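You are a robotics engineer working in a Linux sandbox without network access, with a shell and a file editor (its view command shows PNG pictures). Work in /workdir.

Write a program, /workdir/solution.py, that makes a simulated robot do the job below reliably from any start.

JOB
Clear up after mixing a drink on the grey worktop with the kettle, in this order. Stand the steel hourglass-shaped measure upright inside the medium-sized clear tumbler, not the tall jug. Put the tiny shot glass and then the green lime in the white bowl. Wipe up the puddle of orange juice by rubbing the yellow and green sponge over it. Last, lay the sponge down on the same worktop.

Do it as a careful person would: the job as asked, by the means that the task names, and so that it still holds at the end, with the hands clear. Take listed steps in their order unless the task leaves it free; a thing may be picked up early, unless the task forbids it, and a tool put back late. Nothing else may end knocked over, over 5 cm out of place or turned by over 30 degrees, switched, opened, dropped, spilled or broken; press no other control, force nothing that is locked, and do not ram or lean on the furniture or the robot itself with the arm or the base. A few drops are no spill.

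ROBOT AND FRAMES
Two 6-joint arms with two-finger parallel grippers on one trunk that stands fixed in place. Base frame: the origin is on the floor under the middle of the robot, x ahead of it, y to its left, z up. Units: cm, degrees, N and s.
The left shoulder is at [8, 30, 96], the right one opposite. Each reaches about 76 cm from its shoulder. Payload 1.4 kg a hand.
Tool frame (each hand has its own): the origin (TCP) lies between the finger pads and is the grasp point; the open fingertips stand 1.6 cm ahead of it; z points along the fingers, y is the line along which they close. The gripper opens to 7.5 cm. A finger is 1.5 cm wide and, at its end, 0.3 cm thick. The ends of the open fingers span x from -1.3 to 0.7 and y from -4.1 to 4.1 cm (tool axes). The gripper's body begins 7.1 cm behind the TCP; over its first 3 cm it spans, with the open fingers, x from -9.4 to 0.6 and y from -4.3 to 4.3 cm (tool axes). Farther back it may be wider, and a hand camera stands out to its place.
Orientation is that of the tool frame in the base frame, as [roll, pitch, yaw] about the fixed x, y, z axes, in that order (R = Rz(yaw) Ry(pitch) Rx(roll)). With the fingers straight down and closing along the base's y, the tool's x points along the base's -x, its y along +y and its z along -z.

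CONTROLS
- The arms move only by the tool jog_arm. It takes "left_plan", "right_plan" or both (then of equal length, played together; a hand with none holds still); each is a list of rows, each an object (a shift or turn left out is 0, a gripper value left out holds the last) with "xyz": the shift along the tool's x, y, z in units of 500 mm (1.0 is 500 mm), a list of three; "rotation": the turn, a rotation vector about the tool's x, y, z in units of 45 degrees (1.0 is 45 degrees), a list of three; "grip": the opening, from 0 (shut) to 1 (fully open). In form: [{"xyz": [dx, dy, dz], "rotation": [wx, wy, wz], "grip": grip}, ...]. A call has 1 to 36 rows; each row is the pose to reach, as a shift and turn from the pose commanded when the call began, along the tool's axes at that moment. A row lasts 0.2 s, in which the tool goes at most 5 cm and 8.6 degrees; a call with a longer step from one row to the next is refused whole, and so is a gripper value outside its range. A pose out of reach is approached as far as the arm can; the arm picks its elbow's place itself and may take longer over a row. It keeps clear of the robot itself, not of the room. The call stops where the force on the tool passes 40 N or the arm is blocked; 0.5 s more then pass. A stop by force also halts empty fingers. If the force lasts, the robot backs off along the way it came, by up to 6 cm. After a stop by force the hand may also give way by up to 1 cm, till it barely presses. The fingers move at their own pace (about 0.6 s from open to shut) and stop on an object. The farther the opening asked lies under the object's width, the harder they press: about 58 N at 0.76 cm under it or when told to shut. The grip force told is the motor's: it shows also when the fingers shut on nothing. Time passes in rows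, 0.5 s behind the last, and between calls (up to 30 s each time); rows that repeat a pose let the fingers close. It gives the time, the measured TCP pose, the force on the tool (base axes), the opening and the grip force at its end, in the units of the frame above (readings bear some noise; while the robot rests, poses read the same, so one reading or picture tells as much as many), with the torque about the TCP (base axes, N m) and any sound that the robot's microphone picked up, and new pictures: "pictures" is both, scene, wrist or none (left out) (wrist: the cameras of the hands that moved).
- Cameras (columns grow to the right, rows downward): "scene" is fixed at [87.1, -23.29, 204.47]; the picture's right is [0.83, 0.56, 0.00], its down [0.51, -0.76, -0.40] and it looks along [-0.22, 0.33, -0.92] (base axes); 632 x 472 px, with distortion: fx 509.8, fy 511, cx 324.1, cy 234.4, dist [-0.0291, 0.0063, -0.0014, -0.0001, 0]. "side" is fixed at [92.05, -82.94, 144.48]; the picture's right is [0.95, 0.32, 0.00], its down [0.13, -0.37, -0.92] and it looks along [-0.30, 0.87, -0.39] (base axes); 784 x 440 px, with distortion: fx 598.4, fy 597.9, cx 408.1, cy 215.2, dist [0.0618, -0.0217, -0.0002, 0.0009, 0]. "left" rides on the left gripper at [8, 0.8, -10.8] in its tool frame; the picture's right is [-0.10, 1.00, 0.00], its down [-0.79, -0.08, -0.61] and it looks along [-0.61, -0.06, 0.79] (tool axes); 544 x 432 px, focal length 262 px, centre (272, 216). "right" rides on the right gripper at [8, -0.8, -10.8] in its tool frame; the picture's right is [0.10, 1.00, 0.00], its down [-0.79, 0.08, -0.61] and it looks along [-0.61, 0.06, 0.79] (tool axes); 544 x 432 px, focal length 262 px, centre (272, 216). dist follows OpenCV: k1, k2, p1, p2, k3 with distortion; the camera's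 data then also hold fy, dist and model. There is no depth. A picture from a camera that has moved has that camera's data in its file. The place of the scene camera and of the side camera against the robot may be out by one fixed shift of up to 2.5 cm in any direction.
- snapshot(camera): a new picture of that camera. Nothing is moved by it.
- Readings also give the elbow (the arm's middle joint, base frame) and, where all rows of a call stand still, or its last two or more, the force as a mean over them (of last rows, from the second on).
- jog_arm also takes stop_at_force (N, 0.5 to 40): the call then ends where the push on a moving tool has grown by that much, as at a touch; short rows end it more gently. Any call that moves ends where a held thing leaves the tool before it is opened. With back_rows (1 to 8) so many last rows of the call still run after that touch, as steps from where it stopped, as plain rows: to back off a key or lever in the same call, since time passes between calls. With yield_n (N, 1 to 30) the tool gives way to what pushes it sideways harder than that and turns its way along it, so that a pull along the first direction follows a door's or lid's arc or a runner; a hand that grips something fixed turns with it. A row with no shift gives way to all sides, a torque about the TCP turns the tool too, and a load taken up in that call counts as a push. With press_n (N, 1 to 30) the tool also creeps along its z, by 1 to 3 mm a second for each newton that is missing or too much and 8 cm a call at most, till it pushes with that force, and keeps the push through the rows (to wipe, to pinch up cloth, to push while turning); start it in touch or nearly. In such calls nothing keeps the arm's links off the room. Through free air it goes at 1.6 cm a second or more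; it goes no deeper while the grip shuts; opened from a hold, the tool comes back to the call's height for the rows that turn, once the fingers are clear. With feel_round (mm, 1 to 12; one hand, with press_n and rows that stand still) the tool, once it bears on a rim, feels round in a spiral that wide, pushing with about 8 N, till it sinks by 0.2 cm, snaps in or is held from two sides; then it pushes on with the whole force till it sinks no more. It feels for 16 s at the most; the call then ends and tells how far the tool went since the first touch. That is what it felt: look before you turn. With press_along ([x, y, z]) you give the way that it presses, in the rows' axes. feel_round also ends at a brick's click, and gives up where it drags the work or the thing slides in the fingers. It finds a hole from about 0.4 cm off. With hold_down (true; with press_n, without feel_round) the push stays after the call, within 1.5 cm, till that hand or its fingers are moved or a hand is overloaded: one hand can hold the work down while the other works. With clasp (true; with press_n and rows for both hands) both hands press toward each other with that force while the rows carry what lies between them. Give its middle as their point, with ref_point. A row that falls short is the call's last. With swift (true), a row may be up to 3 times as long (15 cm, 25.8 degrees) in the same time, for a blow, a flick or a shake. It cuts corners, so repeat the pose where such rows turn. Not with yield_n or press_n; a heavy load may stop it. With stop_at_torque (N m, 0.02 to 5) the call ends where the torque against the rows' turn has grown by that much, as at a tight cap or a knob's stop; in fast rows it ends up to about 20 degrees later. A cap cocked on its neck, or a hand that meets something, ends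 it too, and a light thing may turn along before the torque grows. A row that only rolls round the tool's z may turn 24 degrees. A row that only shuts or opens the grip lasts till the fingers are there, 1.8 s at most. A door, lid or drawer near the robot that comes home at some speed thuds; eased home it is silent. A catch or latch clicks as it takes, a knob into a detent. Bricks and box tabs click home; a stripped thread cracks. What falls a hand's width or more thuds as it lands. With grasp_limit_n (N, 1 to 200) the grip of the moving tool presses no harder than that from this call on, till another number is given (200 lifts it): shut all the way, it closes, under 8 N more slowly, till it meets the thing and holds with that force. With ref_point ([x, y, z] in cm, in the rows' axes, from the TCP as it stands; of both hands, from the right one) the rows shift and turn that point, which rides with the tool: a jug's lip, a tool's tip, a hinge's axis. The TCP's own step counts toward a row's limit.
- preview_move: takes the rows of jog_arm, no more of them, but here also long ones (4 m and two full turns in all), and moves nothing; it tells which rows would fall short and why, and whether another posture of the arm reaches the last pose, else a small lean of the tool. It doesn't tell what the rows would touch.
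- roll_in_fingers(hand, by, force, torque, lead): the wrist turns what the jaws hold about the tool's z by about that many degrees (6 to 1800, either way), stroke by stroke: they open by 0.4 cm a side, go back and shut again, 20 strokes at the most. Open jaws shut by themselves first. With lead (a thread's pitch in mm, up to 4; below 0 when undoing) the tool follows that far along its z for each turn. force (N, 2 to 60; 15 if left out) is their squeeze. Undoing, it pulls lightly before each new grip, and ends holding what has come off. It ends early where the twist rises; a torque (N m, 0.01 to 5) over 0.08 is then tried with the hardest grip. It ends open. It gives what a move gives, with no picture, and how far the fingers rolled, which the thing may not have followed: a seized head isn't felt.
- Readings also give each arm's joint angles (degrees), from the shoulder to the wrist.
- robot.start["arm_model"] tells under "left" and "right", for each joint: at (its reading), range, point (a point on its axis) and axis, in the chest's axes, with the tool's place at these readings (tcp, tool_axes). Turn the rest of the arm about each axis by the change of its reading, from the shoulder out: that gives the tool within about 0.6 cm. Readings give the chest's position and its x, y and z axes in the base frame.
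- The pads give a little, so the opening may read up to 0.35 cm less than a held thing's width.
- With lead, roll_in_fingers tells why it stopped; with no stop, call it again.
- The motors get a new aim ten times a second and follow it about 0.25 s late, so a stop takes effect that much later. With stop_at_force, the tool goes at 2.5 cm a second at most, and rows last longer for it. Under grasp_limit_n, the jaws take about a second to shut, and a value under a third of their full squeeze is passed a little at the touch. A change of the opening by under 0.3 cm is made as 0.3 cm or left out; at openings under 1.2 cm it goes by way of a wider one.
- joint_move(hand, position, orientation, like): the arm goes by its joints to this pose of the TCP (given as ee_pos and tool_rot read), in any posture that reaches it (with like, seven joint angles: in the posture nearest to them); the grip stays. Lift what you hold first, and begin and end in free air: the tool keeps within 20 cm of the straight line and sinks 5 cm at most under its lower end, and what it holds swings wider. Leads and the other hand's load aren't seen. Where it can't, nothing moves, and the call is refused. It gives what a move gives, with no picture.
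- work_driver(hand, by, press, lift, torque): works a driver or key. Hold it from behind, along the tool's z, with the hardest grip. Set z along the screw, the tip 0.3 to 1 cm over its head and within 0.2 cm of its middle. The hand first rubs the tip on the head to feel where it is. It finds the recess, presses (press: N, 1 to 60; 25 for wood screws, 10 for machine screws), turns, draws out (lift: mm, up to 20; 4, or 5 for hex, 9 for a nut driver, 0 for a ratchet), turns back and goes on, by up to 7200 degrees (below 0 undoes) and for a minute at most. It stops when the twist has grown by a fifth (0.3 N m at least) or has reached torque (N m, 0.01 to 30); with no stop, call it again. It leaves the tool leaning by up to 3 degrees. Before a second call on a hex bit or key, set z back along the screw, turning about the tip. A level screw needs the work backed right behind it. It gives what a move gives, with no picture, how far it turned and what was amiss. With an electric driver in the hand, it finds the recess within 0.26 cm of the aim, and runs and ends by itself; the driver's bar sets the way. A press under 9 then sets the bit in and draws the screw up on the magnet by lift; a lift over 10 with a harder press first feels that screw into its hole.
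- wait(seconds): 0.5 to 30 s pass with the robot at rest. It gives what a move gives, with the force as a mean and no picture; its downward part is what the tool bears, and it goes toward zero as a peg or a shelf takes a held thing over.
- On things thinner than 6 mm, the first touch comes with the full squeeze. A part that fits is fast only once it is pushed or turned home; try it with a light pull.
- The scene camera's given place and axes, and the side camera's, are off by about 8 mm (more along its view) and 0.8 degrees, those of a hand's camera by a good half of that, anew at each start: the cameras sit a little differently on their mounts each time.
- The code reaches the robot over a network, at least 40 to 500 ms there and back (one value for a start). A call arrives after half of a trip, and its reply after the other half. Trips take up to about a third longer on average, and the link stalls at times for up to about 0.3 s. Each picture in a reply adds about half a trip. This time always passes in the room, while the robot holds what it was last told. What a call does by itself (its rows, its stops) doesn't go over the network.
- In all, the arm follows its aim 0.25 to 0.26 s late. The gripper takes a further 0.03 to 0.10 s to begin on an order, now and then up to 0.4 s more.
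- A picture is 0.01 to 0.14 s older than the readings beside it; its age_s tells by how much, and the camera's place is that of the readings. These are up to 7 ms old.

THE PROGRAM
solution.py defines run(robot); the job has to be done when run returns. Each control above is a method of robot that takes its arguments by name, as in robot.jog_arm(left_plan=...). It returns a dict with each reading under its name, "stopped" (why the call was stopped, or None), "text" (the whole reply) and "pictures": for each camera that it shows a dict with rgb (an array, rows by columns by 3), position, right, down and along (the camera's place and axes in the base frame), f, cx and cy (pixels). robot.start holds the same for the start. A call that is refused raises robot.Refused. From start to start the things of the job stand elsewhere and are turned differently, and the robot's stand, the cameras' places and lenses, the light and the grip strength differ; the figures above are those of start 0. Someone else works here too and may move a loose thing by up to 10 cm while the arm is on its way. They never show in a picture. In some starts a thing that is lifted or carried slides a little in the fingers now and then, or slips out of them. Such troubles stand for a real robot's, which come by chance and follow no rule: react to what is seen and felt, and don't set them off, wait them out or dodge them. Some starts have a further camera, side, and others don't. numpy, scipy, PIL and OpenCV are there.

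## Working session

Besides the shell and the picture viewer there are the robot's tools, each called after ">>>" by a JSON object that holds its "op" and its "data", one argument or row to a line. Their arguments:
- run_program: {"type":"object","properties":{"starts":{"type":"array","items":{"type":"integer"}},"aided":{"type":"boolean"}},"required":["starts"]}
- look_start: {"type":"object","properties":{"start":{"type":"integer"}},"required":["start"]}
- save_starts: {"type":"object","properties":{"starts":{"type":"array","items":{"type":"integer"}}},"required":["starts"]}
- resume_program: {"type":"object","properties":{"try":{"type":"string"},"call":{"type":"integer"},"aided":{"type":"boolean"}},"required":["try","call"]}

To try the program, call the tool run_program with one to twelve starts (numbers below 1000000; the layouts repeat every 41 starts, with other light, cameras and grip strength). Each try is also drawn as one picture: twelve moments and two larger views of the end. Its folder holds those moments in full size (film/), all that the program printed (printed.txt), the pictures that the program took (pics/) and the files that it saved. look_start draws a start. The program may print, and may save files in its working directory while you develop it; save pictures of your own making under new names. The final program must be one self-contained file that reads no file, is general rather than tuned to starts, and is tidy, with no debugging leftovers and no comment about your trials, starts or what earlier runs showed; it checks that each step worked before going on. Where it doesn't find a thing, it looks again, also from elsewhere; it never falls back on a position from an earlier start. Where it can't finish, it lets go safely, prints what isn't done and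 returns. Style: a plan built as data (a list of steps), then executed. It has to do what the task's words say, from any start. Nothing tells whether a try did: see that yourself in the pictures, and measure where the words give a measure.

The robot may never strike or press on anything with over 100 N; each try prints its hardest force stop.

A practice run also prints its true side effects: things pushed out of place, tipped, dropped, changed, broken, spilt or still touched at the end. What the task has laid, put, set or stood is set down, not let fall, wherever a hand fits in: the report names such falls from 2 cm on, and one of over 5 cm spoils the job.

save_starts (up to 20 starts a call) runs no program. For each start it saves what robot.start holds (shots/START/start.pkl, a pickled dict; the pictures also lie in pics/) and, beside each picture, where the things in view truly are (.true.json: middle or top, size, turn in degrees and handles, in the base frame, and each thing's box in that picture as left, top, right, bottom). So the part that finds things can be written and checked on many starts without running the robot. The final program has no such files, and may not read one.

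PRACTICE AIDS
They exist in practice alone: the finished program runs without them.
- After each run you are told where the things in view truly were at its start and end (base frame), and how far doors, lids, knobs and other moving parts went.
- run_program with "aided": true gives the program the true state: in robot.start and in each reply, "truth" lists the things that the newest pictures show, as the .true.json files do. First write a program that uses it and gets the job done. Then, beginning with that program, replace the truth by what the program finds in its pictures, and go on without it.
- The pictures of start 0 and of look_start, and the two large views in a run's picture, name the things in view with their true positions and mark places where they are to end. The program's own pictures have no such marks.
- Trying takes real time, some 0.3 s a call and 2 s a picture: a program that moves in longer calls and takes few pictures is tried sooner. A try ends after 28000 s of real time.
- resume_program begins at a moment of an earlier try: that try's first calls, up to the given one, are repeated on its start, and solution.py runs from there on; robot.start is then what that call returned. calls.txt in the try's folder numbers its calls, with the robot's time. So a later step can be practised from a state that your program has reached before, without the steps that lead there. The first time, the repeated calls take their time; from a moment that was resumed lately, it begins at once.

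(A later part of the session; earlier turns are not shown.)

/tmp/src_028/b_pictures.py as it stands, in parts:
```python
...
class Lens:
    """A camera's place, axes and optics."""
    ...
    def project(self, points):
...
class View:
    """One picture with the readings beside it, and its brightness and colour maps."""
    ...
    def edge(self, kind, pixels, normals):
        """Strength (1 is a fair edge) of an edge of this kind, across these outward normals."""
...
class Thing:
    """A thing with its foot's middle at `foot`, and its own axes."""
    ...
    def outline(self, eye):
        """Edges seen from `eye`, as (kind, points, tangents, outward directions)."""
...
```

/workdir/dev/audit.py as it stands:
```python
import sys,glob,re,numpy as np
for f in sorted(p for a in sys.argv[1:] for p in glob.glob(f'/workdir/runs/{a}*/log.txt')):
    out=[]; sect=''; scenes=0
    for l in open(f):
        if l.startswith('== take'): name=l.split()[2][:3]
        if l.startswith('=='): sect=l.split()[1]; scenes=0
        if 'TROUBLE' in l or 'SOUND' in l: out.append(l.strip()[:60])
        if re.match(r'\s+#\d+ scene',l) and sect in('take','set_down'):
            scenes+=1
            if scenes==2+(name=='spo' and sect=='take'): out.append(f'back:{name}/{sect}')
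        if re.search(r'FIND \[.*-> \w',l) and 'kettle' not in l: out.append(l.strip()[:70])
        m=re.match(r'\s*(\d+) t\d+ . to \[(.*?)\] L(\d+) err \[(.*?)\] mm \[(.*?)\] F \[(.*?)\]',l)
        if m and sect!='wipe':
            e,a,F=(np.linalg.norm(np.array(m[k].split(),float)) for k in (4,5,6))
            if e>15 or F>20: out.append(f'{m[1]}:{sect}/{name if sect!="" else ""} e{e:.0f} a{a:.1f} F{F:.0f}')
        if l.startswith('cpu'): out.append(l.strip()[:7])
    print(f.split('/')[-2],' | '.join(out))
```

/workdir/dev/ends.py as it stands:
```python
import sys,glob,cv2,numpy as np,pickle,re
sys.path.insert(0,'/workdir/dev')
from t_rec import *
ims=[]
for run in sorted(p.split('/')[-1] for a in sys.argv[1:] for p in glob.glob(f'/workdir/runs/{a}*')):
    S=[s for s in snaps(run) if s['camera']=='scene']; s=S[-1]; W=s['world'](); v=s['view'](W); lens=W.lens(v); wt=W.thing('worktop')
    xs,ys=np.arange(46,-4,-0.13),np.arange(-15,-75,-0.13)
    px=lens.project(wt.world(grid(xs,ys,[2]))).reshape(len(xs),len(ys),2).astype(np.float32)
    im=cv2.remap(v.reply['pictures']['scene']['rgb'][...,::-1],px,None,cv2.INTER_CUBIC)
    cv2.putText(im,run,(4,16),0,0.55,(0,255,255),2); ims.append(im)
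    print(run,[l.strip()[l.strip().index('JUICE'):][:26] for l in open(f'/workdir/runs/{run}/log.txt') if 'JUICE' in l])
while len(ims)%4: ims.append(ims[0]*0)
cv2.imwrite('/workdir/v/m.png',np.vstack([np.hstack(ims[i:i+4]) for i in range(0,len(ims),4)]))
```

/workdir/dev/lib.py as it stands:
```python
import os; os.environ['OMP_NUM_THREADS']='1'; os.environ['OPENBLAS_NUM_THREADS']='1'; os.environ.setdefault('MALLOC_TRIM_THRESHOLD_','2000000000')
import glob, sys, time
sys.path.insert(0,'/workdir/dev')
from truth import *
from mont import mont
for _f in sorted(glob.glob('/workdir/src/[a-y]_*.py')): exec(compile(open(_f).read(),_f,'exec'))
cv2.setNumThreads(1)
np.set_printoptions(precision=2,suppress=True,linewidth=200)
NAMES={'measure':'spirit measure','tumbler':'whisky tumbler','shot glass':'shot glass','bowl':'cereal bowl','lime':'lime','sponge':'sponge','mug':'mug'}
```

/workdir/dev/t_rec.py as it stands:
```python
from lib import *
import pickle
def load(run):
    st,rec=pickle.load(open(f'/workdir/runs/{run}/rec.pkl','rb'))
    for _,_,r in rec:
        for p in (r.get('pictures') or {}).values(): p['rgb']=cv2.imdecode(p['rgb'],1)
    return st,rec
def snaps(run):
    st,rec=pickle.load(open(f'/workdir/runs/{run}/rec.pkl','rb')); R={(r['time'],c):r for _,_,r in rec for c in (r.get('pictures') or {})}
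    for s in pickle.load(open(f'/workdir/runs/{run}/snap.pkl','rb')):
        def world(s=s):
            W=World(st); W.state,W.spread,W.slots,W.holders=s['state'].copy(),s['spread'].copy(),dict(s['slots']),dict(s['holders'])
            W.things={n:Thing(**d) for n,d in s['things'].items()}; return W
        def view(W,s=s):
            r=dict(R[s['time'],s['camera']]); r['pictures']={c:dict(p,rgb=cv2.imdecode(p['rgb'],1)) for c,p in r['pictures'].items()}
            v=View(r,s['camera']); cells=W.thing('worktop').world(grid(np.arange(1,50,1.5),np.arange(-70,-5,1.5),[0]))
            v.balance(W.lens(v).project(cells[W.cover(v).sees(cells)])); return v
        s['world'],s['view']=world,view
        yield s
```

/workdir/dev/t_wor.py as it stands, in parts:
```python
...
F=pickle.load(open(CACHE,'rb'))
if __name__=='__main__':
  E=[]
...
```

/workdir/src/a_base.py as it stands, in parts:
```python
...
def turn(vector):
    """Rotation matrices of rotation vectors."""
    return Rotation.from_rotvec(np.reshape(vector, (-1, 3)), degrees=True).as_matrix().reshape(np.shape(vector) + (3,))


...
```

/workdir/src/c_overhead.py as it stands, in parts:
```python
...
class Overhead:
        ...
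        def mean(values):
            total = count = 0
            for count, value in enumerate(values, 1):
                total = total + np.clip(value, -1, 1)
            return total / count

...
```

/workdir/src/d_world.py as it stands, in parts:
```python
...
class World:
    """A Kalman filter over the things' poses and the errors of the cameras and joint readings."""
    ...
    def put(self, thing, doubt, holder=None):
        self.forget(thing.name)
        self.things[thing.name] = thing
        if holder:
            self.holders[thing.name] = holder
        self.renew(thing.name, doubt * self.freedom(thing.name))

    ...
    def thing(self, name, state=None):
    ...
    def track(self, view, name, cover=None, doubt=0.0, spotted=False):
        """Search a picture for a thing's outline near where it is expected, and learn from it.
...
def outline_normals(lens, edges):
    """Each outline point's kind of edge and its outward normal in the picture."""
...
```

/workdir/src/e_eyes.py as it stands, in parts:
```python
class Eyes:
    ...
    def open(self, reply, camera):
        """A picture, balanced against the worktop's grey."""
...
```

```bash
cd /workdir; python3 dev/audit.py 030_; python3 dev/ends.py 030_; echo; sed -n '/== take measure/,/== take shot/p' runs/030_start99/log.txt | cut -c1-190
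```

```text
030_start100 48:take/sho e17 a1.9 F6 | cpu 46.
030_start101 back:mea/set_down | cpu 44.
030_start102 cpu 34.
030_start104 72:take/lim e20 a3.4 F5 | cpu 42.
030_start105 back:mea/set_down | cpu 61.
030_start106 back:sho/take | !! TROUBLE the shot glass is not where it was | #21 scene FIND ['shot glass', 'shot glass'] -> sho[52.3 7.4 91.0]  sho | cpu 46.
030_start107 63:set_down/sho e17 a2.3 F3 | cpu 45.
030_start108 1:/ e18 a4.2 F4 | 4:/ e19 a4.5 F3 | back:mea/set_down | cpu 35.
030_start95 cpu 34.
030_start96 cpu 62.
030_start97 cpu 43.
030_start99 back:mea/set_down | cpu 38.
030_start100 ['JUICE seen 1.00 wet 0']
030_start101 ['JUICE seen 1.00 wet 0']
030_start102 ['JUICE seen 0.95 wet 0']
030_start104 ['JUICE seen 0.99 wet 0']
030_start105 ['JUICE seen 1.00 wet 0']
030_start106 ['JUICE seen 1.00 wet 0']
030_start107 ['JUICE seen 0.97 wet 0']
030_start108 ['JUICE seen 1.00 wet 0']
030_start95 ['JUICE seen 0.98 wet 0']
030_start96 ['JUICE seen 0.95 wet 0']
030_start97 ['JUICE seen 1.00 wet 0']
030_start99 ['JUICE seen 0.99 wet 0']

== take measure 
 19 t51 l to [51.4 1.3 104.5] L54 err [-2.2 2.2 1.5] mm [0.2 0.5 -0.4] F [-4.2 2.9 -2.4] gap 6.39 
  #8 scene pud73 spo74 bow76 wor72 tum86 sho78 
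  #9 left pud70 bow81 wor43 mea67 tum66 sho53  J[-3.2 -1.5 1.3 -0.1 -0.0 -0.1]
 22 t55 l to [52.8 0.4 101.8] L55 err [-1.9 1.0 2.7] mm [-0.2 0.1 -0.1] F [0.2 0.9 0.7] gap 6.39 
  #10 left pud68 bow73 wor17 mea45 tum62 sho58  J[-3.2 -1.6 1.3 -0.1 0.0 -0.1]
 24 t58 l to [53.5 -0.2 98.8] L55 err [-1.0 -0.6 0.6] mm [0.1 -0.3 0.2] F [0.7 0.6 2.4] gap 6.39 
 25 grip 35 {'grip': 0.0} gaps 4.05 7.5 32.6 0.1 
 26 t62 l to [51.4 1.2 104.5] L54 err [1.9 -1.9 -7.6] mm [0.5 0.7 0.0] F [0.5 -0.6 -3.1] gap 4.05 
  #11 left mea60 pud68 bow82 wor25 tum65 sho54  J[-3.2 -1.6 1.3 -0.1 0.0 -0.0] held [6.4 -0.0 4.4][-46.7 0.2 -33.2]
== set_down  
 28 t67 l to [61.7 5.1 109.6] L64 err [-2.1 3.0 -1.1] mm [0.4 1.1 0.4] F [-6.8 2.8 -3.9] gap 4.05 
  #12 scene pud73 lim75 spo74 bow75 wor73 sho71 
  #13 left mea65 bow89 wor77  J[-3.0 -1.6 1.3 -0.1 0.0 -0.0] held [6.8 -0.0 4.5][-48.6 0.2 -30.3]
 31 t73 l to [44.9 12.6 109.6] L64 err [-1.3 0.7 -2.0] mm [-0.3 -0.7 -0.0] F [3.5 -1.3 3.0] gap 4.05 
  #14 scene pud73 lim75 spo74 bow75 wor66 tum86 sho71 
  #15 left mea52 bow80 wor47 tum69 sho42  J[-3.1 -1.6 1.3 -0.2 -0.0 0.0] held [7.7 -0.0 3.4][-53.1 0.2 -21.6]
 34 t80 l to [61.4 5.2 109.6] L64 err [-1.5 -2.4 1.1] mm [0.1 -0.1 0.0] F [-5.7 3.2 -4.1] gap 4.05 
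 35 t82 l to [62.7 4.7 110.0] L67 err [-0.7 -2.5 -3.3] mm [0.0 0.4 -0.4] F [-4.9 2.0 -1.8] gap 4.05 
  #16 left mea52 bow91 wor76  J[-3.1 -1.6 1.3 -0.2 -0.0 0.0] held [7.5 -0.0 3.6][-52.3 0.2 -23.4]
 37 t84 l to [62.6 4.7 109.9] L66 err [1.2 -0.5 2.8] mm [-0.2 -0.3 -0.2] F [-2.6 0.1 -0.3] gap 4.05 
 38 t86 l to [62.6 4.7 103.8] L68 err [2.1 1.7 14.1] mm [-0.9 -1.9 0.1] F [0.8 -0.8 1.1] gap 4.02 
 39 t88 l to [62.6 4.7 102.3] L66 err [-2.5 1.5 1.5] mm [0.0 0.2 0.0] F [-0.4 0.3 1.4] gap 4.02 
 40 t89 l to [62.6 4.7 102.3] L65 err [-2.2 1.0 -3.0] mm [0.2 0.7 0.1] F [-3.3 1.6 -0.7] gap 4.02 
 41 t90 l to [62.6 4.7 102.3] L65 err [-1.1 0.6 -3.9] mm [0.2 0.6 -0.1] F [-6.5 3.0 -1.6] gap 4.02 
 42 t92 l to [62.6 4.7 100.8] L66 err [3.2 -0.7 -0.8] mm [-0.3 -0.5 0.0] F [1.6 -1.2 2.7] gap 4.02 
 43 grip  {'grip': 0.6666666666666666} gaps 5.04 7.5 0.1 0.1 
 44 t95 l to [60.5 5.9 105.9] L67 err [5.8 -2.7 -5.4] mm [-0.2 -0.4 0.1] F [8.6 -4.1 1.2] gap 5.04 
== survey
 45 t99 l to [27.2 30.1 112.6] L52 err [-0.6 -2.4 3.3] mm [0.5 -1.0 0.2] F [-0.1 -0.6 1.9] gap 5.04 
  #17 scene pud73 wor79 lim75 spo74 bow76 mea81 tum88 sho71  wor>[34.7 41.7 91.0] lim>[44.6 0.2 91.0] spo>[41.4 -30.5 91.0] bow>[58.0 -19.4 91.0] tum>[63.1 4.5 91.0] sho>[53.7 -6.5 91.0] mea
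== take shot glass 
```

View /workdir/v/m.png

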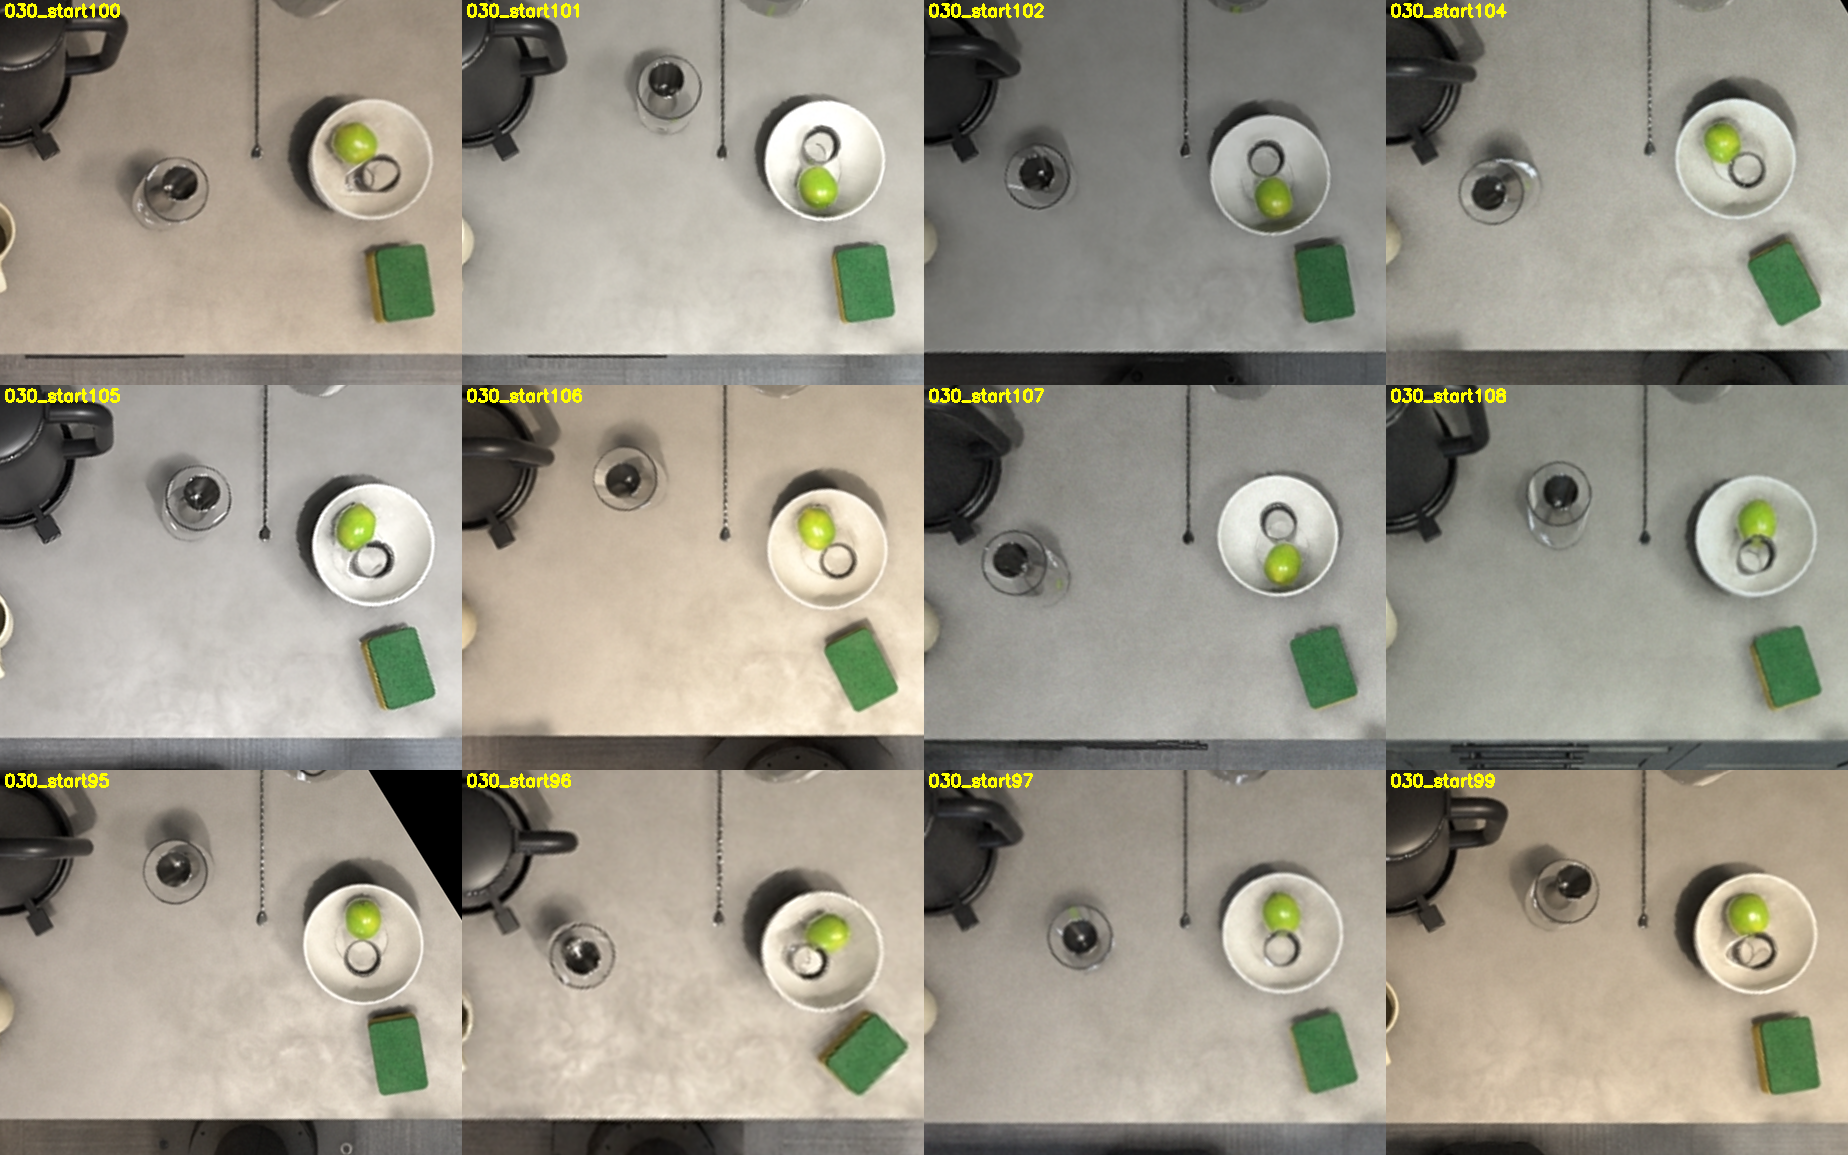

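```bash
cd /workdir; python3 - <<'E'
import cv2,numpy as np,glob
ims=[cv2.imread(glob.glob(f'runs/030_start99/ov/{n:03d}_*.jpg')[0]) for n in (11,13,15,16)]
ims=[cv2.resize(i[120:432,130:430],None,fx=1.6,fy=1.6,interpolation=cv2.INTER_CUBIC) for i in ims]
cv2.imwrite('v/m.png',np.hstack(ims))
E
sed -n '/== take shot/,/== take lime/p' runs/030_start99/log.txt | cut -c1-250 | grep '#'; grep '#17' runs/030_start99/log.txt
```

```text
  #18 scene pud73 lim75 spo72 bow73 wor79 mea80 tum78 
  #19 right lim66 bow77 wor68 mea-3 tum54 sho46  J[-1.9 1.0 -4.7 -0.8 0.4 -0.2]
  #20 right lim60 bow84 mea-1 tum56 sho49  J[-1.8 0.9 -4.7 -0.8 0.4 -0.2]
  #21 right sho56 lim66 bow85 wor75 mea-29 tum77  J[-1.8 0.8 -4.8 -0.8 0.3 -0.1] held [2.8 -0.0 3.3][-36.6 0.2 -44.1]
  #22 scene pud73 lim75 bow79 wor78 mea77 tum87 
  #23 right sho61 bow78 wor72 mea0 tum77  J[-1.7 0.7 -4.8 -0.8 0.4 -0.1] held [2.8 -0.1 3.3][-36.4 0.2 -44.3]
  #24 right sho62 bow78 wor78 mea-0 tum74  J[-1.7 0.6 -4.8 -0.8 0.4 -0.1] held [2.8 -0.1 3.3][-36.6 0.2 -44.1]
  #25 scene pud73 wor79 lim75 spo74 bow75 mea80 tum87 sho60  sho>[56.4 -19.3 91.9]
  #17 scene pud73 wor79 lim75 spo74 bow76 mea81 tum88 sho71  wor>[34.7 41.7 91.0] lim>[44.6 0.2 91.0] spo>[41.4 -30.5 91.0] bow>[58.0 -19.4 91.0] tum>[63.1 4.5 91.0] sho>[53.7 -6.5 91.0] mea>[64.1 4.0 92.5]
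```

View /workdir/v/m.png

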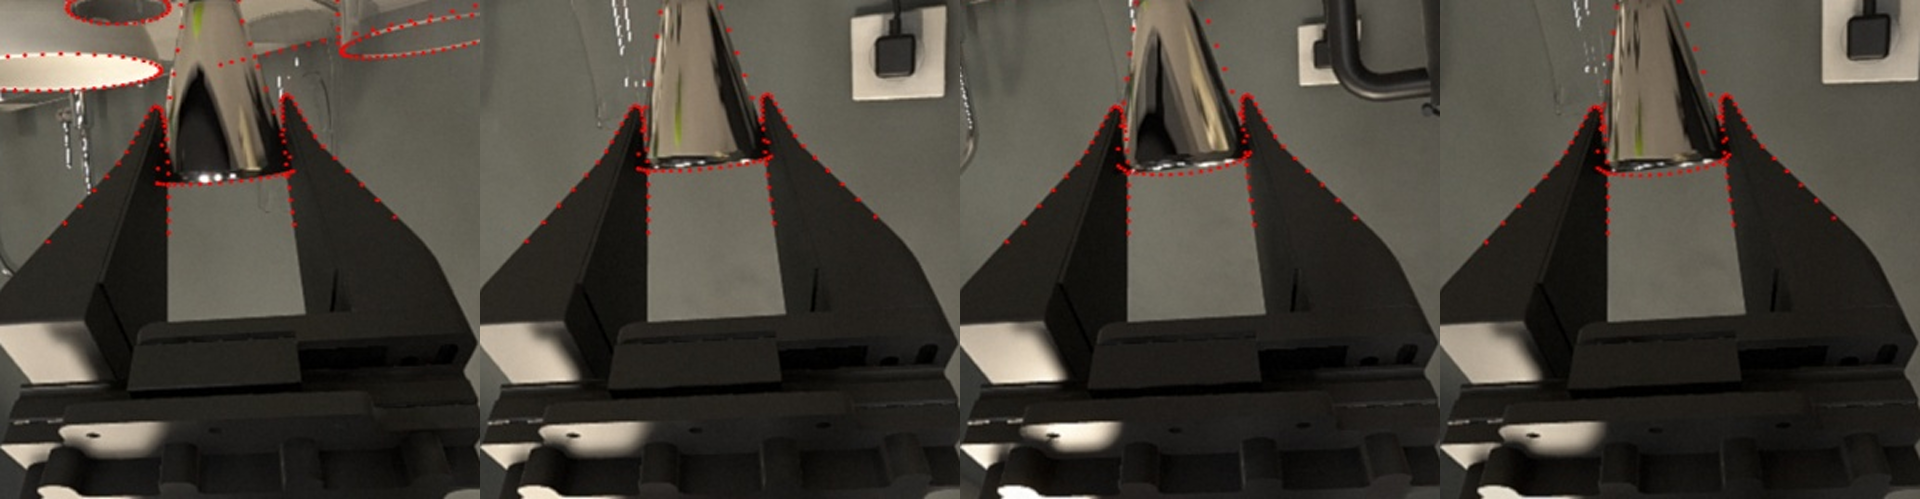

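```bash
cd /workdir; python3 - <<'E'
import cv2,numpy as np,glob
ims=[cv2.imread(glob.glob(f'runs/030_start99/ov/{n:03d}_*.jpg')[0]) for n in (11,13,15,16)]
ims=[cv2.resize(i[0:260,170:370],None,fx=2.4,fy=2.4,interpolation=cv2.INTER_CUBIC) for i in ims]
cv2.imwrite('v/m.png',np.hstack(ims))
E
cat dev/t_held2.py; cat dev/t_slid.py
```

```text
from t_rec import *
import os
def desc(L):
    a=L.axes[:,2]; e=np.cross([0,1,0],a); 
    return -L.foot@a, L.foot@e, np.degrees(np.arctan2(a[0],-a[2]))
name=sys.argv[1].replace('_',' '); slide=float(os.environ.get('SLIDE',0))
for run in sorted(p.split('/')[-1] for a in sys.argv[2:] for p in glob.glob(f'/workdir/runs/{a}_*')):
    out=[]; W=None
    for s in snaps(run):
        if name not in s['holders']: W=None
        elif s['camera']==s['holders'][name]:
            V=s['world'](); v=s['view'](V)
            if W is None:
                W=V; T=W.things[name]; T.foot=T.foot+slide*T.axes[:,2]; W.put(T,0.6,s['camera']); out.append('| h%.1f p%.1f a%.0f'%desc(W.thing(name))); E=Eyes(W)
            W.SEEN_=W.SEEN
            for n in list(W.things):
                if n not in (name,): W.things.pop(n)
            sc=E.follow(v)
            out.append('(%d) h%.1f p%.1f a%.0f'%((sc.get(name,0)*100,)+desc(W.thing(name))))
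    if out: print(run[:3],run[9:],' > '.join(out[:6]))
from t_rec import *
def desc(L):
    a=L.axes[:,2]; e=np.cross([0,1,0],a); 
    return -L.foot@a, L.foot@e, np.degrees(np.arctan2(a[0],-a[2]))
tiles=[]
for arg in sys.argv[1:]:
  run,ns=arg.split(':'); ns=[int(n) for n in ns.split(',')]; first={}
  for s in snaps(run):
    name=next((n for n,h in s['holders'].items() if h==s['camera']),None)
    if not name: first={}; continue
    if name not in first: first[name]=Thing(**s['things'][name])
    if s['n'] not in ns: continue
    W=s['world'](); v=s['view'](W); L=first[name]; res=[]
    for drop,swing in grid([0,0.8,1.6,2.4],[-15,0,15]):
        R=turn(np.array([0,swing,0.])); T=Thing(name,R@(L.foot-drop*L.axes[:,2]),R@L.axes)
        X=copy.deepcopy(W); X.put(T,0.6,s['camera']); sc=X.track(v,name); res.append((sc or 0,drop,swing,X.thing(name)))
    res.sort(key=lambda r:-r[0])
    print(run,s['n'],name,'h%.1f p%.1f a%.0f'%desc(L),' | '.join('(%d) %.1f/%d h%.1f p%.1f a%.0f'%((r[0]*100,r[1],r[2])+desc(r[3])) for r in res[:5]))
    im=np.ascontiguousarray(v.reply['pictures'][v.camera]['rgb'][...,::-1]).copy(); im=cv2.resize(im,None,fx=2,fy=2,interpolation=cv2.INTER_CUBIC)
    lens=W.lens(v,in_hand=True); P=np.vstack([e[1] for e in res[0][3].outline(lens.place)])
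    for p in lens.project(P): cv2.circle(im,tuple(int(x) for x in np.round((p+.25)*16)),10,(0,0,255),-1,cv2.LINE_AA,3)
    tiles.append(cv2.putText(im[80:640,350:750].copy(),f"{run} {s['n']}",(5,20),0,.6,(0,255,255),2))
while len(tiles)%4: tiles.append(tiles[0]*0)
cv2.imwrite('/workdir/v/m.png',np.vstack([np.hstack(tiles[i:i+4]) for i in range(0,len(tiles),4)]))
```

View /workdir/v/m.png

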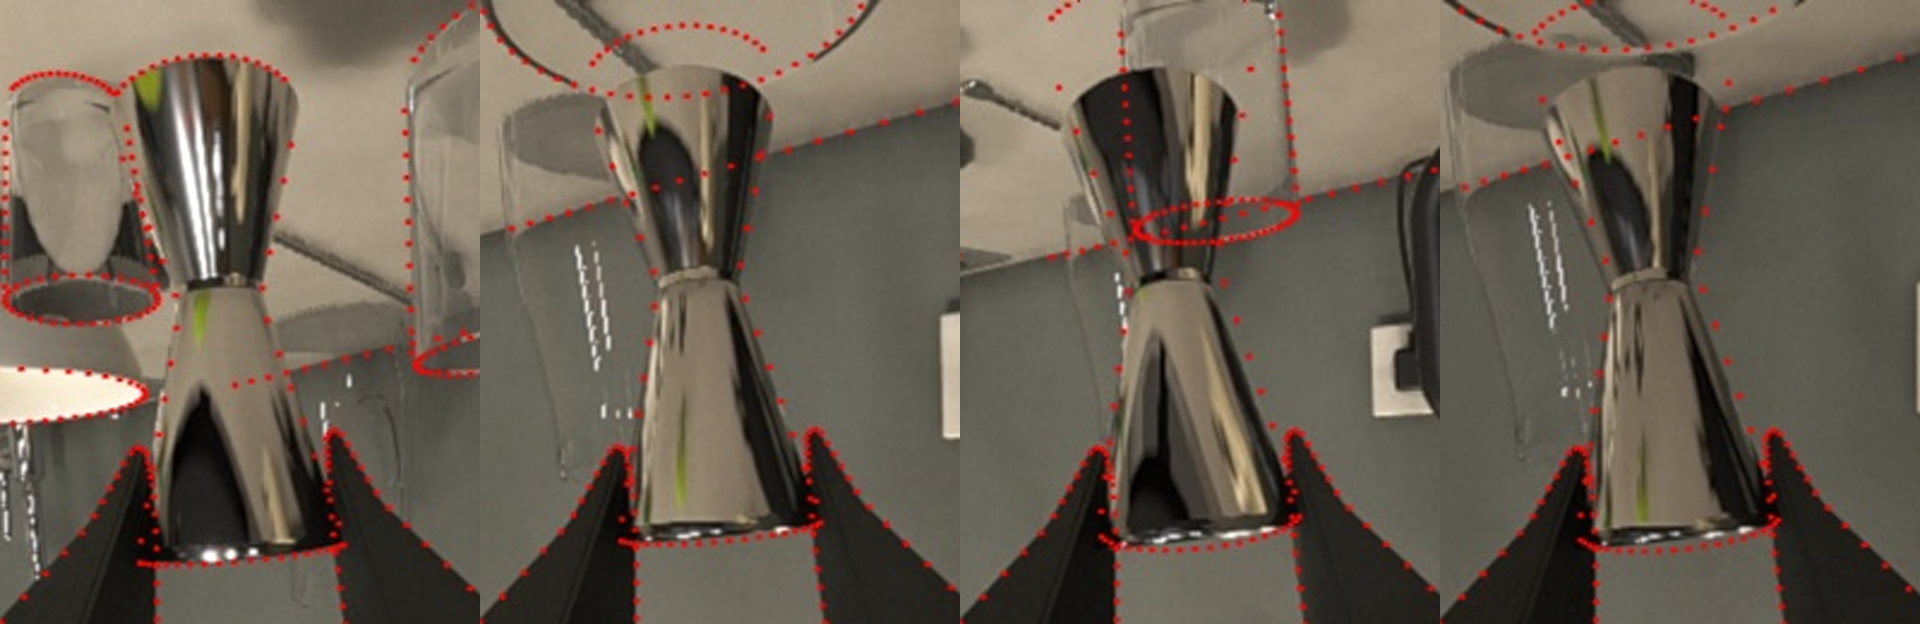

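```bash
cd /workdir/dev; python3 t_slid.py 030_start99:11,13,15,16; python3 t_held2.py measure 030 028 027
```

```text
030_start99 11 measure h7.9 p0.0 a-55 (62) 0.0/15 h7.8 p0.3 a-58 | (60) 0.0/0 h7.8 p-0.1 a-55 | (59) 0.8/15 h8.0 p0.1 a-66 | (44) 0.8/0 h8.0 p0.1 a-52 | (37) 0.0/-15 h7.9 p-0.2 a-51
030_start99 13 measure h7.9 p0.0 a-55 (64) 0.8/15 h8.2 p0.3 a-59 | (54) 0.0/0 h8.0 p0.1 a-51 | (53) 0.8/0 h8.0 p0.1 a-50 | (52) 0.8/-15 h8.0 p-0.0 a-48 | (50) 0.0/-15 h8.0 p0.0 a-48
030_start99 15 measure h8.2 p0.2 a-58 (57) 0.8/15 h8.4 p0.3 a-69 | (52) 0.0/15 h8.4 p0.2 a-68 | (52) 0.8/0 h8.2 p0.1 a-59 | (40) 0.0/0 h8.0 p0.4 a-54 | (36) 0.0/-15 h8.1 p-0.2 a-46
030_start99 16 measure h8.2 p0.2 a-58 (51) 0.0/15 h8.3 p0.3 a-66 | (49) 0.8/0 h8.3 p0.1 a-62 | (48) 0.8/15 h8.3 p0.3 a-69 | (43) 1.6/15 h8.9 p0.0 a-77 | (38) 0.0/0 h8.1 p0.2 a-56
027 61 | h7.8 p-0.0 a-45 > (63) h7.8 p-0.1 a-44 > (42) h7.7 p-0.2 a-44 > (43) h7.6 p-0.2 a-44
027 63 | h7.9 p0.1 a-40 > (66) h7.7 p-0.0 a-40 > (63) h7.8 p-0.0 a-40 > (61) h7.8 p-0.1 a-40
027 66 | h7.7 p-0.2 a-45 > (56) h7.5 p-0.3 a-45 > (34) h7.4 p-0.3 a-44 > (41) h7.4 p-0.2 a-43
027 67 | h7.8 p0.1 a-50 > (60) h7.6 p-0.0 a-49 > (48) h7.6 p-0.1 a-49 > (52) h7.6 p-0.1 a-49
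027 68 | h7.7 p0.1 a-50 > (60) h7.4 p0.0 a-50 > (65) h7.4 p-0.1 a-50 > (62) h7.4 p-0.1 a-49
027 69 | h7.8 p0.1 a-62 > (66) h7.7 p0.2 a-61 > (59) h7.7 p0.3 a-61 > (57) h7.7 p0.3 a-62 > (58) h7.8 p0.3 a-63
027 70 | h7.8 p0.0 a-60 > (63) h7.8 p-0.1 a-59 > (66) h7.8 p-0.2 a-57 > (65) h7.8 p-0.3 a-56
027 71 | h7.6 p-0.0 a-67 > (68) h7.6 p-0.0 a-66 > (66) h7.6 p-0.0 a-66 > (67) h7.6 p0.0 a-66
027 72 | h7.8 p-0.1 a-55 > (58) h7.7 p-0.1 a-53 > (60) h7.7 p-0.1 a-53 > (56) h7.7 p-0.0 a-52 > (56) h7.7 p-0.0 a-52
027 74 | h7.8 p-0.0 a-35 > (61) h7.8 p0.3 a-36 > (57) h7.8 p0.2 a-36 > (58) h7.7 p0.1 a-35
027 75 | h8.4 p0.1 a-72 > (60) h8.3 p0.3 a-73 > (66) h8.3 p0.3 a-73 > (63) h8.3 p0.4 a-73
027 77 | h7.7 p0.1 a-55 > (69) h7.6 p-0.2 a-56 > (67) h7.6 p-0.2 a-54 > (68) h7.6 p-0.3 a-53
028 78 | h8.5 p0.1 a-65 > (65) h8.4 p0.1 a-63 > (64) h8.4 p0.2 a-63 > (65) h8.3 p0.2 a-63
028 79 | h7.8 p0.0 a-39 > (57) h7.5 p0.0 a-39 > (61) h7.5 p0.0 a-38 > (61) h7.5 p0.0 a-38
028 80 | h7.8 p0.2 a-40 > (60) h7.7 p0.0 a-39 > (59) h7.7 p-0.1 a-37 > (51) h7.7 p-0.1 a-37
028 82 | h7.9 p-0.0 a-65 > (59) h7.7 p-0.0 a-64 > (62) h7.7 p-0.0 a-64 > (58) h7.7 p-0.0 a-63
028 83 | h7.3 p-0.0 a-34 > (54) h7.2 p-0.0 a-34 > (58) h7.2 p-0.1 a-34 > (53) h7.2 p-0.1 a-33
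028 84 | h7.9 p-0.0 a-45 > (63) h7.5 p0.2 a-50 > (61) h7.5 p0.1 a-49 > (59) h7.5 p0.1 a-49
028 85 | h7.8 p-0.0 a-35 > (52) h7.9 p0.2 a-34 > (52) h7.6 p0.2 a-35 > (52) h7.6 p0.1 a-35
028 86 | h8.0 p0.0 a-35 > (54) h7.9 p-0.2 a-32 > (56) h7.8 p-0.2 a-32 > (51) h7.8 p-0.1 a-32
028 90 | h8.3 p0.1 a-67 > (58) h8.3 p0.2 a-64 > (53) h8.3 p0.2 a-64 > (51) h8.2 p0.2 a-63
028 92 | h7.8 p-0.0 a-40 > (59) h7.7 p-0.2 a-38 > (63) h7.6 p-0.2 a-39 > (62) h7.6 p-0.2 a-39
028 93 | h7.8 p-0.0 a-50 > (58) h7.6 p0.1 a-51 > (59) h7.6 p0.0 a-50 > (64) h7.6 p-0.1 a-49
028 94 | h7.5 p-0.1 a-40 > (60) h7.4 p-0.2 a-39 > (56) h7.4 p-0.2 a-40 > (61) h7.5 p-0.2 a-39
030 100 | h7.8 p0.0 a-53 > (61) h7.6 p0.2 a-53 > (61) h7.5 p0.1 a-53 > (66) h7.6 p0.0 a-52
030 101 | h7.9 p0.1 a-60 > (71) h7.8 p0.2 a-59 > (37) h7.6 p0.2 a-59 > (34) h7.7 p0.1 a-60 > (37) h7.7 p0.1 a-59
030 102 | h7.7 p-0.0 a-45 > (67) h7.6 p-0.1 a-45 > (60) h7.6 p-0.1 a-45 > (61) h7.6 p-0.1 a-45
030 104 | h7.8 p0.1 a-40 > (60) h7.7 p0.0 a-39 > (61) h7.7 p-0.0 a-39 > (60) h7.7 p-0.0 a-39
030 105 | h7.8 p-0.0 a-63 > (64) h7.7 p-0.1 a-62 > (52) h7.7 p-0.1 a-62 > (61) h7.9 p-0.6 a-63 > (67) h7.7 p-0.1 a-61
030 106 | h7.8 p0.1 a-62 > (59) h7.8 p0.1 a-61 > (65) h7.8 p-0.1 a-60 > (66) h7.7 p-0.0 a-60
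030 107 | h7.8 p-0.1 a-45 > (60) h7.8 p-0.0 a-44 > (64) h7.6 p-0.1 a-46 > (63) h7.5 p-0.1 a-46
030 108 | h7.8 p0.0 a-60 > (66) h7.7 p0.0 a-58 > (69) h7.7 p0.0 a-58 > (53) h7.7 p0.1 a-59 > (63) h7.7 p0.1 a-59
030 95 | h7.7 p0.0 a-65 > (61) h7.7 p-0.0 a-65 > (63) h7.7 p-0.0 a-65 > (63) h7.7 p-0.0 a-65
030 96 | h7.8 p-0.0 a-45 > (60) h7.6 p-0.2 a-44 > (51) h7.6 p-0.2 a-44 > (53) h7.6 p-0.2 a-44
030 97 | h7.8 p0.0 a-50 > (66) h7.7 p-0.0 a-50 > (68) h7.7 p0.0 a-50 > (68) h7.7 p-0.0 a-50
030 99 | h7.9 p0.0 a-55 > (60) h7.8 p-0.1 a-55 > (65) h8.2 p0.2 a-58 > (52) h8.4 p0.2 a-68 > (54) h8.3 p0.3 a-64
```

View /workdir/v/m.png

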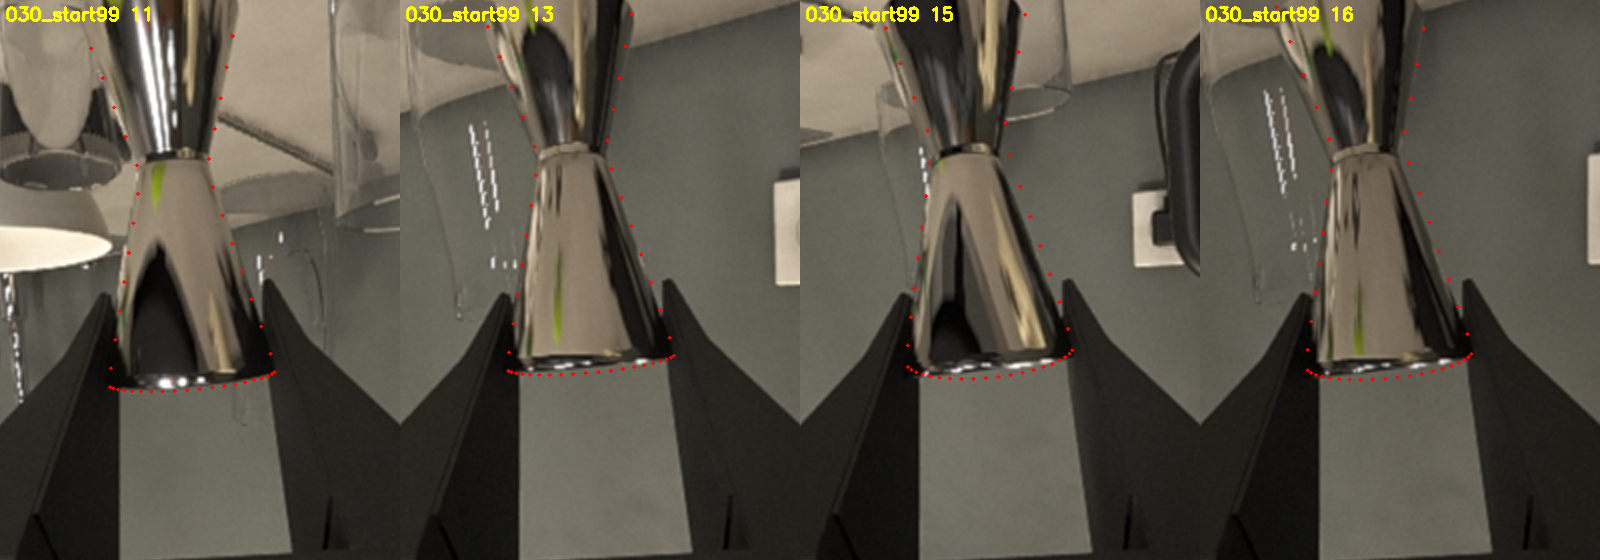

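```bash
cd /workdir/dev; cat > t_mk.py <<'E'
from t_rec import *
import os
data=[]
for run in sorted(p.split('/')[-1] for p in glob.glob('/workdir/runs/0[23]*_*')):
    if int(run[:3])<22 or run[:3]=='029' or not os.path.exists(f'/workdir/runs/{run}/snap.pkl'): continue
    first=None; pics=[]
    for s in snaps(run):
        if 'measure' not in s['holders']:
            if first: break
            continue
        if s['camera']!=s['holders']['measure']: continue
        W=s['world']()
        if first is None: first=W.things['measure']; st=W
        v=s['view'](W); r={k:x for k,x in v.reply.items() if k not in('pictures','text')}
        pics.append(dict(n=s['n'],camera=v.camera,reply=r,lens=v.lens,light=v.maps['light'].astype(np.float16),state=s['state'],spread=s['spread'],slots=s['slots']))
    if first: data.append(dict(run=run,first=first.__dict__,pics=[dict(p,lens=p['lens'].__dict__) for p in pics],start={k:x for k,x in pickle.load(open(f'/workdir/runs/{run}/rec.pkl','rb'))[0].items() if k!='pictures'}))
pickle.dump(data,open('/tmp/held_measure.pkl','wb')); print(len(data),sum(len(d['pics']) for d in data))
E
time python3 t_mk.py; ls -la /tmp/held_measure.pkl
```

```text
62 182
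-rw-r--r-- 1 agent agent 103320531 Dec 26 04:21 /tmp/held_measure.pkl
real	0m15.003s
user	0m7.357s
sys	0m6.860s
```

```bash
cd /workdir/dev; cat > t_ms.py <<'E'
from t_rec import *
DATA=pickle.load(open('/tmp/held_measure.pkl','rb'))
def desc(L):
    a=L.axes[:,2]; e=np.cross([0,1,0],a)
    return np.array([-L.foot@a, L.foot@e, np.degrees(np.arctan2(a[0],-a[2]))])
def mkview(p):
    v=View.__new__(View); v.camera,v.reply=p['camera'],p['reply']; v.lens=Lens.__new__(Lens); v.lens.__dict__=p['lens']
    v.maps={'light':p['light'].astype(np.float32)}; v.slopes={}; v.size=np.array(p['light'].shape[::-1]); return v
def mkworld(d,p):
    W=World(d['start']); W.state,W.spread,W.slots=p['state'].copy(),p['spread'].copy(),dict(p['slots']); return W
def shifted(T,slide,swing,push=0):
    R=turn(np.array([0,swing,0.])); return Thing(T.name,R@(T.foot-slide*T.axes[:,2]+push*np.cross([0,1,0],T.axes[:,2])),R@T.axes)
if __name__=='__main__':
    # edge profiles across the outline as fitted in the runs
    prof={}
    tiles=[]
    for d in DATA[::3]:
        p=d['pics'][1]; v=mkview(p); W=mkworld(d,p); W.put(Thing(**d['first']),0.3,p['camera']); W.track(v,'measure')
        lens=W.lens(v,in_hand=True); E=W.thing('measure').outline(lens.place); kinds,normals=outline_normals(lens,E); P=lens.project(np.vstack([e[1] for e in E]))
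        part=np.concatenate([[k]*len(e[1]) for k,e in enumerate(E)]); offs=np.arange(-6,6.1,1)
        s=np.tanh(np.array([v.edge('glass',P+o*normals,normals) for o in offs])/8)
        for k in set(part): prof.setdefault(k,[]).append(s[:,part==k].mean(1))
    for k in prof: print(k,np.mean(prof[k],0))
E
python3 t_ms.py
```

```text
Traceback (most recent call last):
  File "/workdir/dev/t_ms.py", line 18, in <module>
    p=d['pics'][1]; v=mkview(p); W=mkworld(d,p); W.put(Thing(**d['first']),0.3,p['camera']); W.track(v,'measure')
      ~~~~~~~~~^^^
IndexError: list index out of range
```

```bash
cd /workdir/dev; sed -i "s|^DATA=pickle.load(open('/tmp/held_measure.pkl','rb'))|DATA=[d for d in pickle.load(open('/tmp/held_measure.pkl','rb')) if len(d['pics'])>1]|" t_ms.py; python3 t_ms.py; python3 -c "
from t_ms import *
print(len(DATA),[d['run'][:3] for d in DATA][::6])"
```

```text
0 [ 0.12  0.23  0.41  0.56  0.68  0.72  0.62  0.4   0.12 -0.07 -0.13 -0.15 -0.15]
1 [0.72 0.73 0.75 0.77 0.8  0.85 0.84 0.77 0.66 0.5  0.34 0.23 0.19]
2 [0.54 0.58 0.59 0.6  0.61 0.62 0.61 0.55 0.46 0.33 0.23 0.17 0.16]
3 [-0.47 -0.35 -0.11  0.2   0.47  0.62  0.63  0.51  0.31  0.13  0.04  0.01  0.01]
56 ['023', '024', '026', '026', '027', '027', '028', '028', '030', '030']
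```

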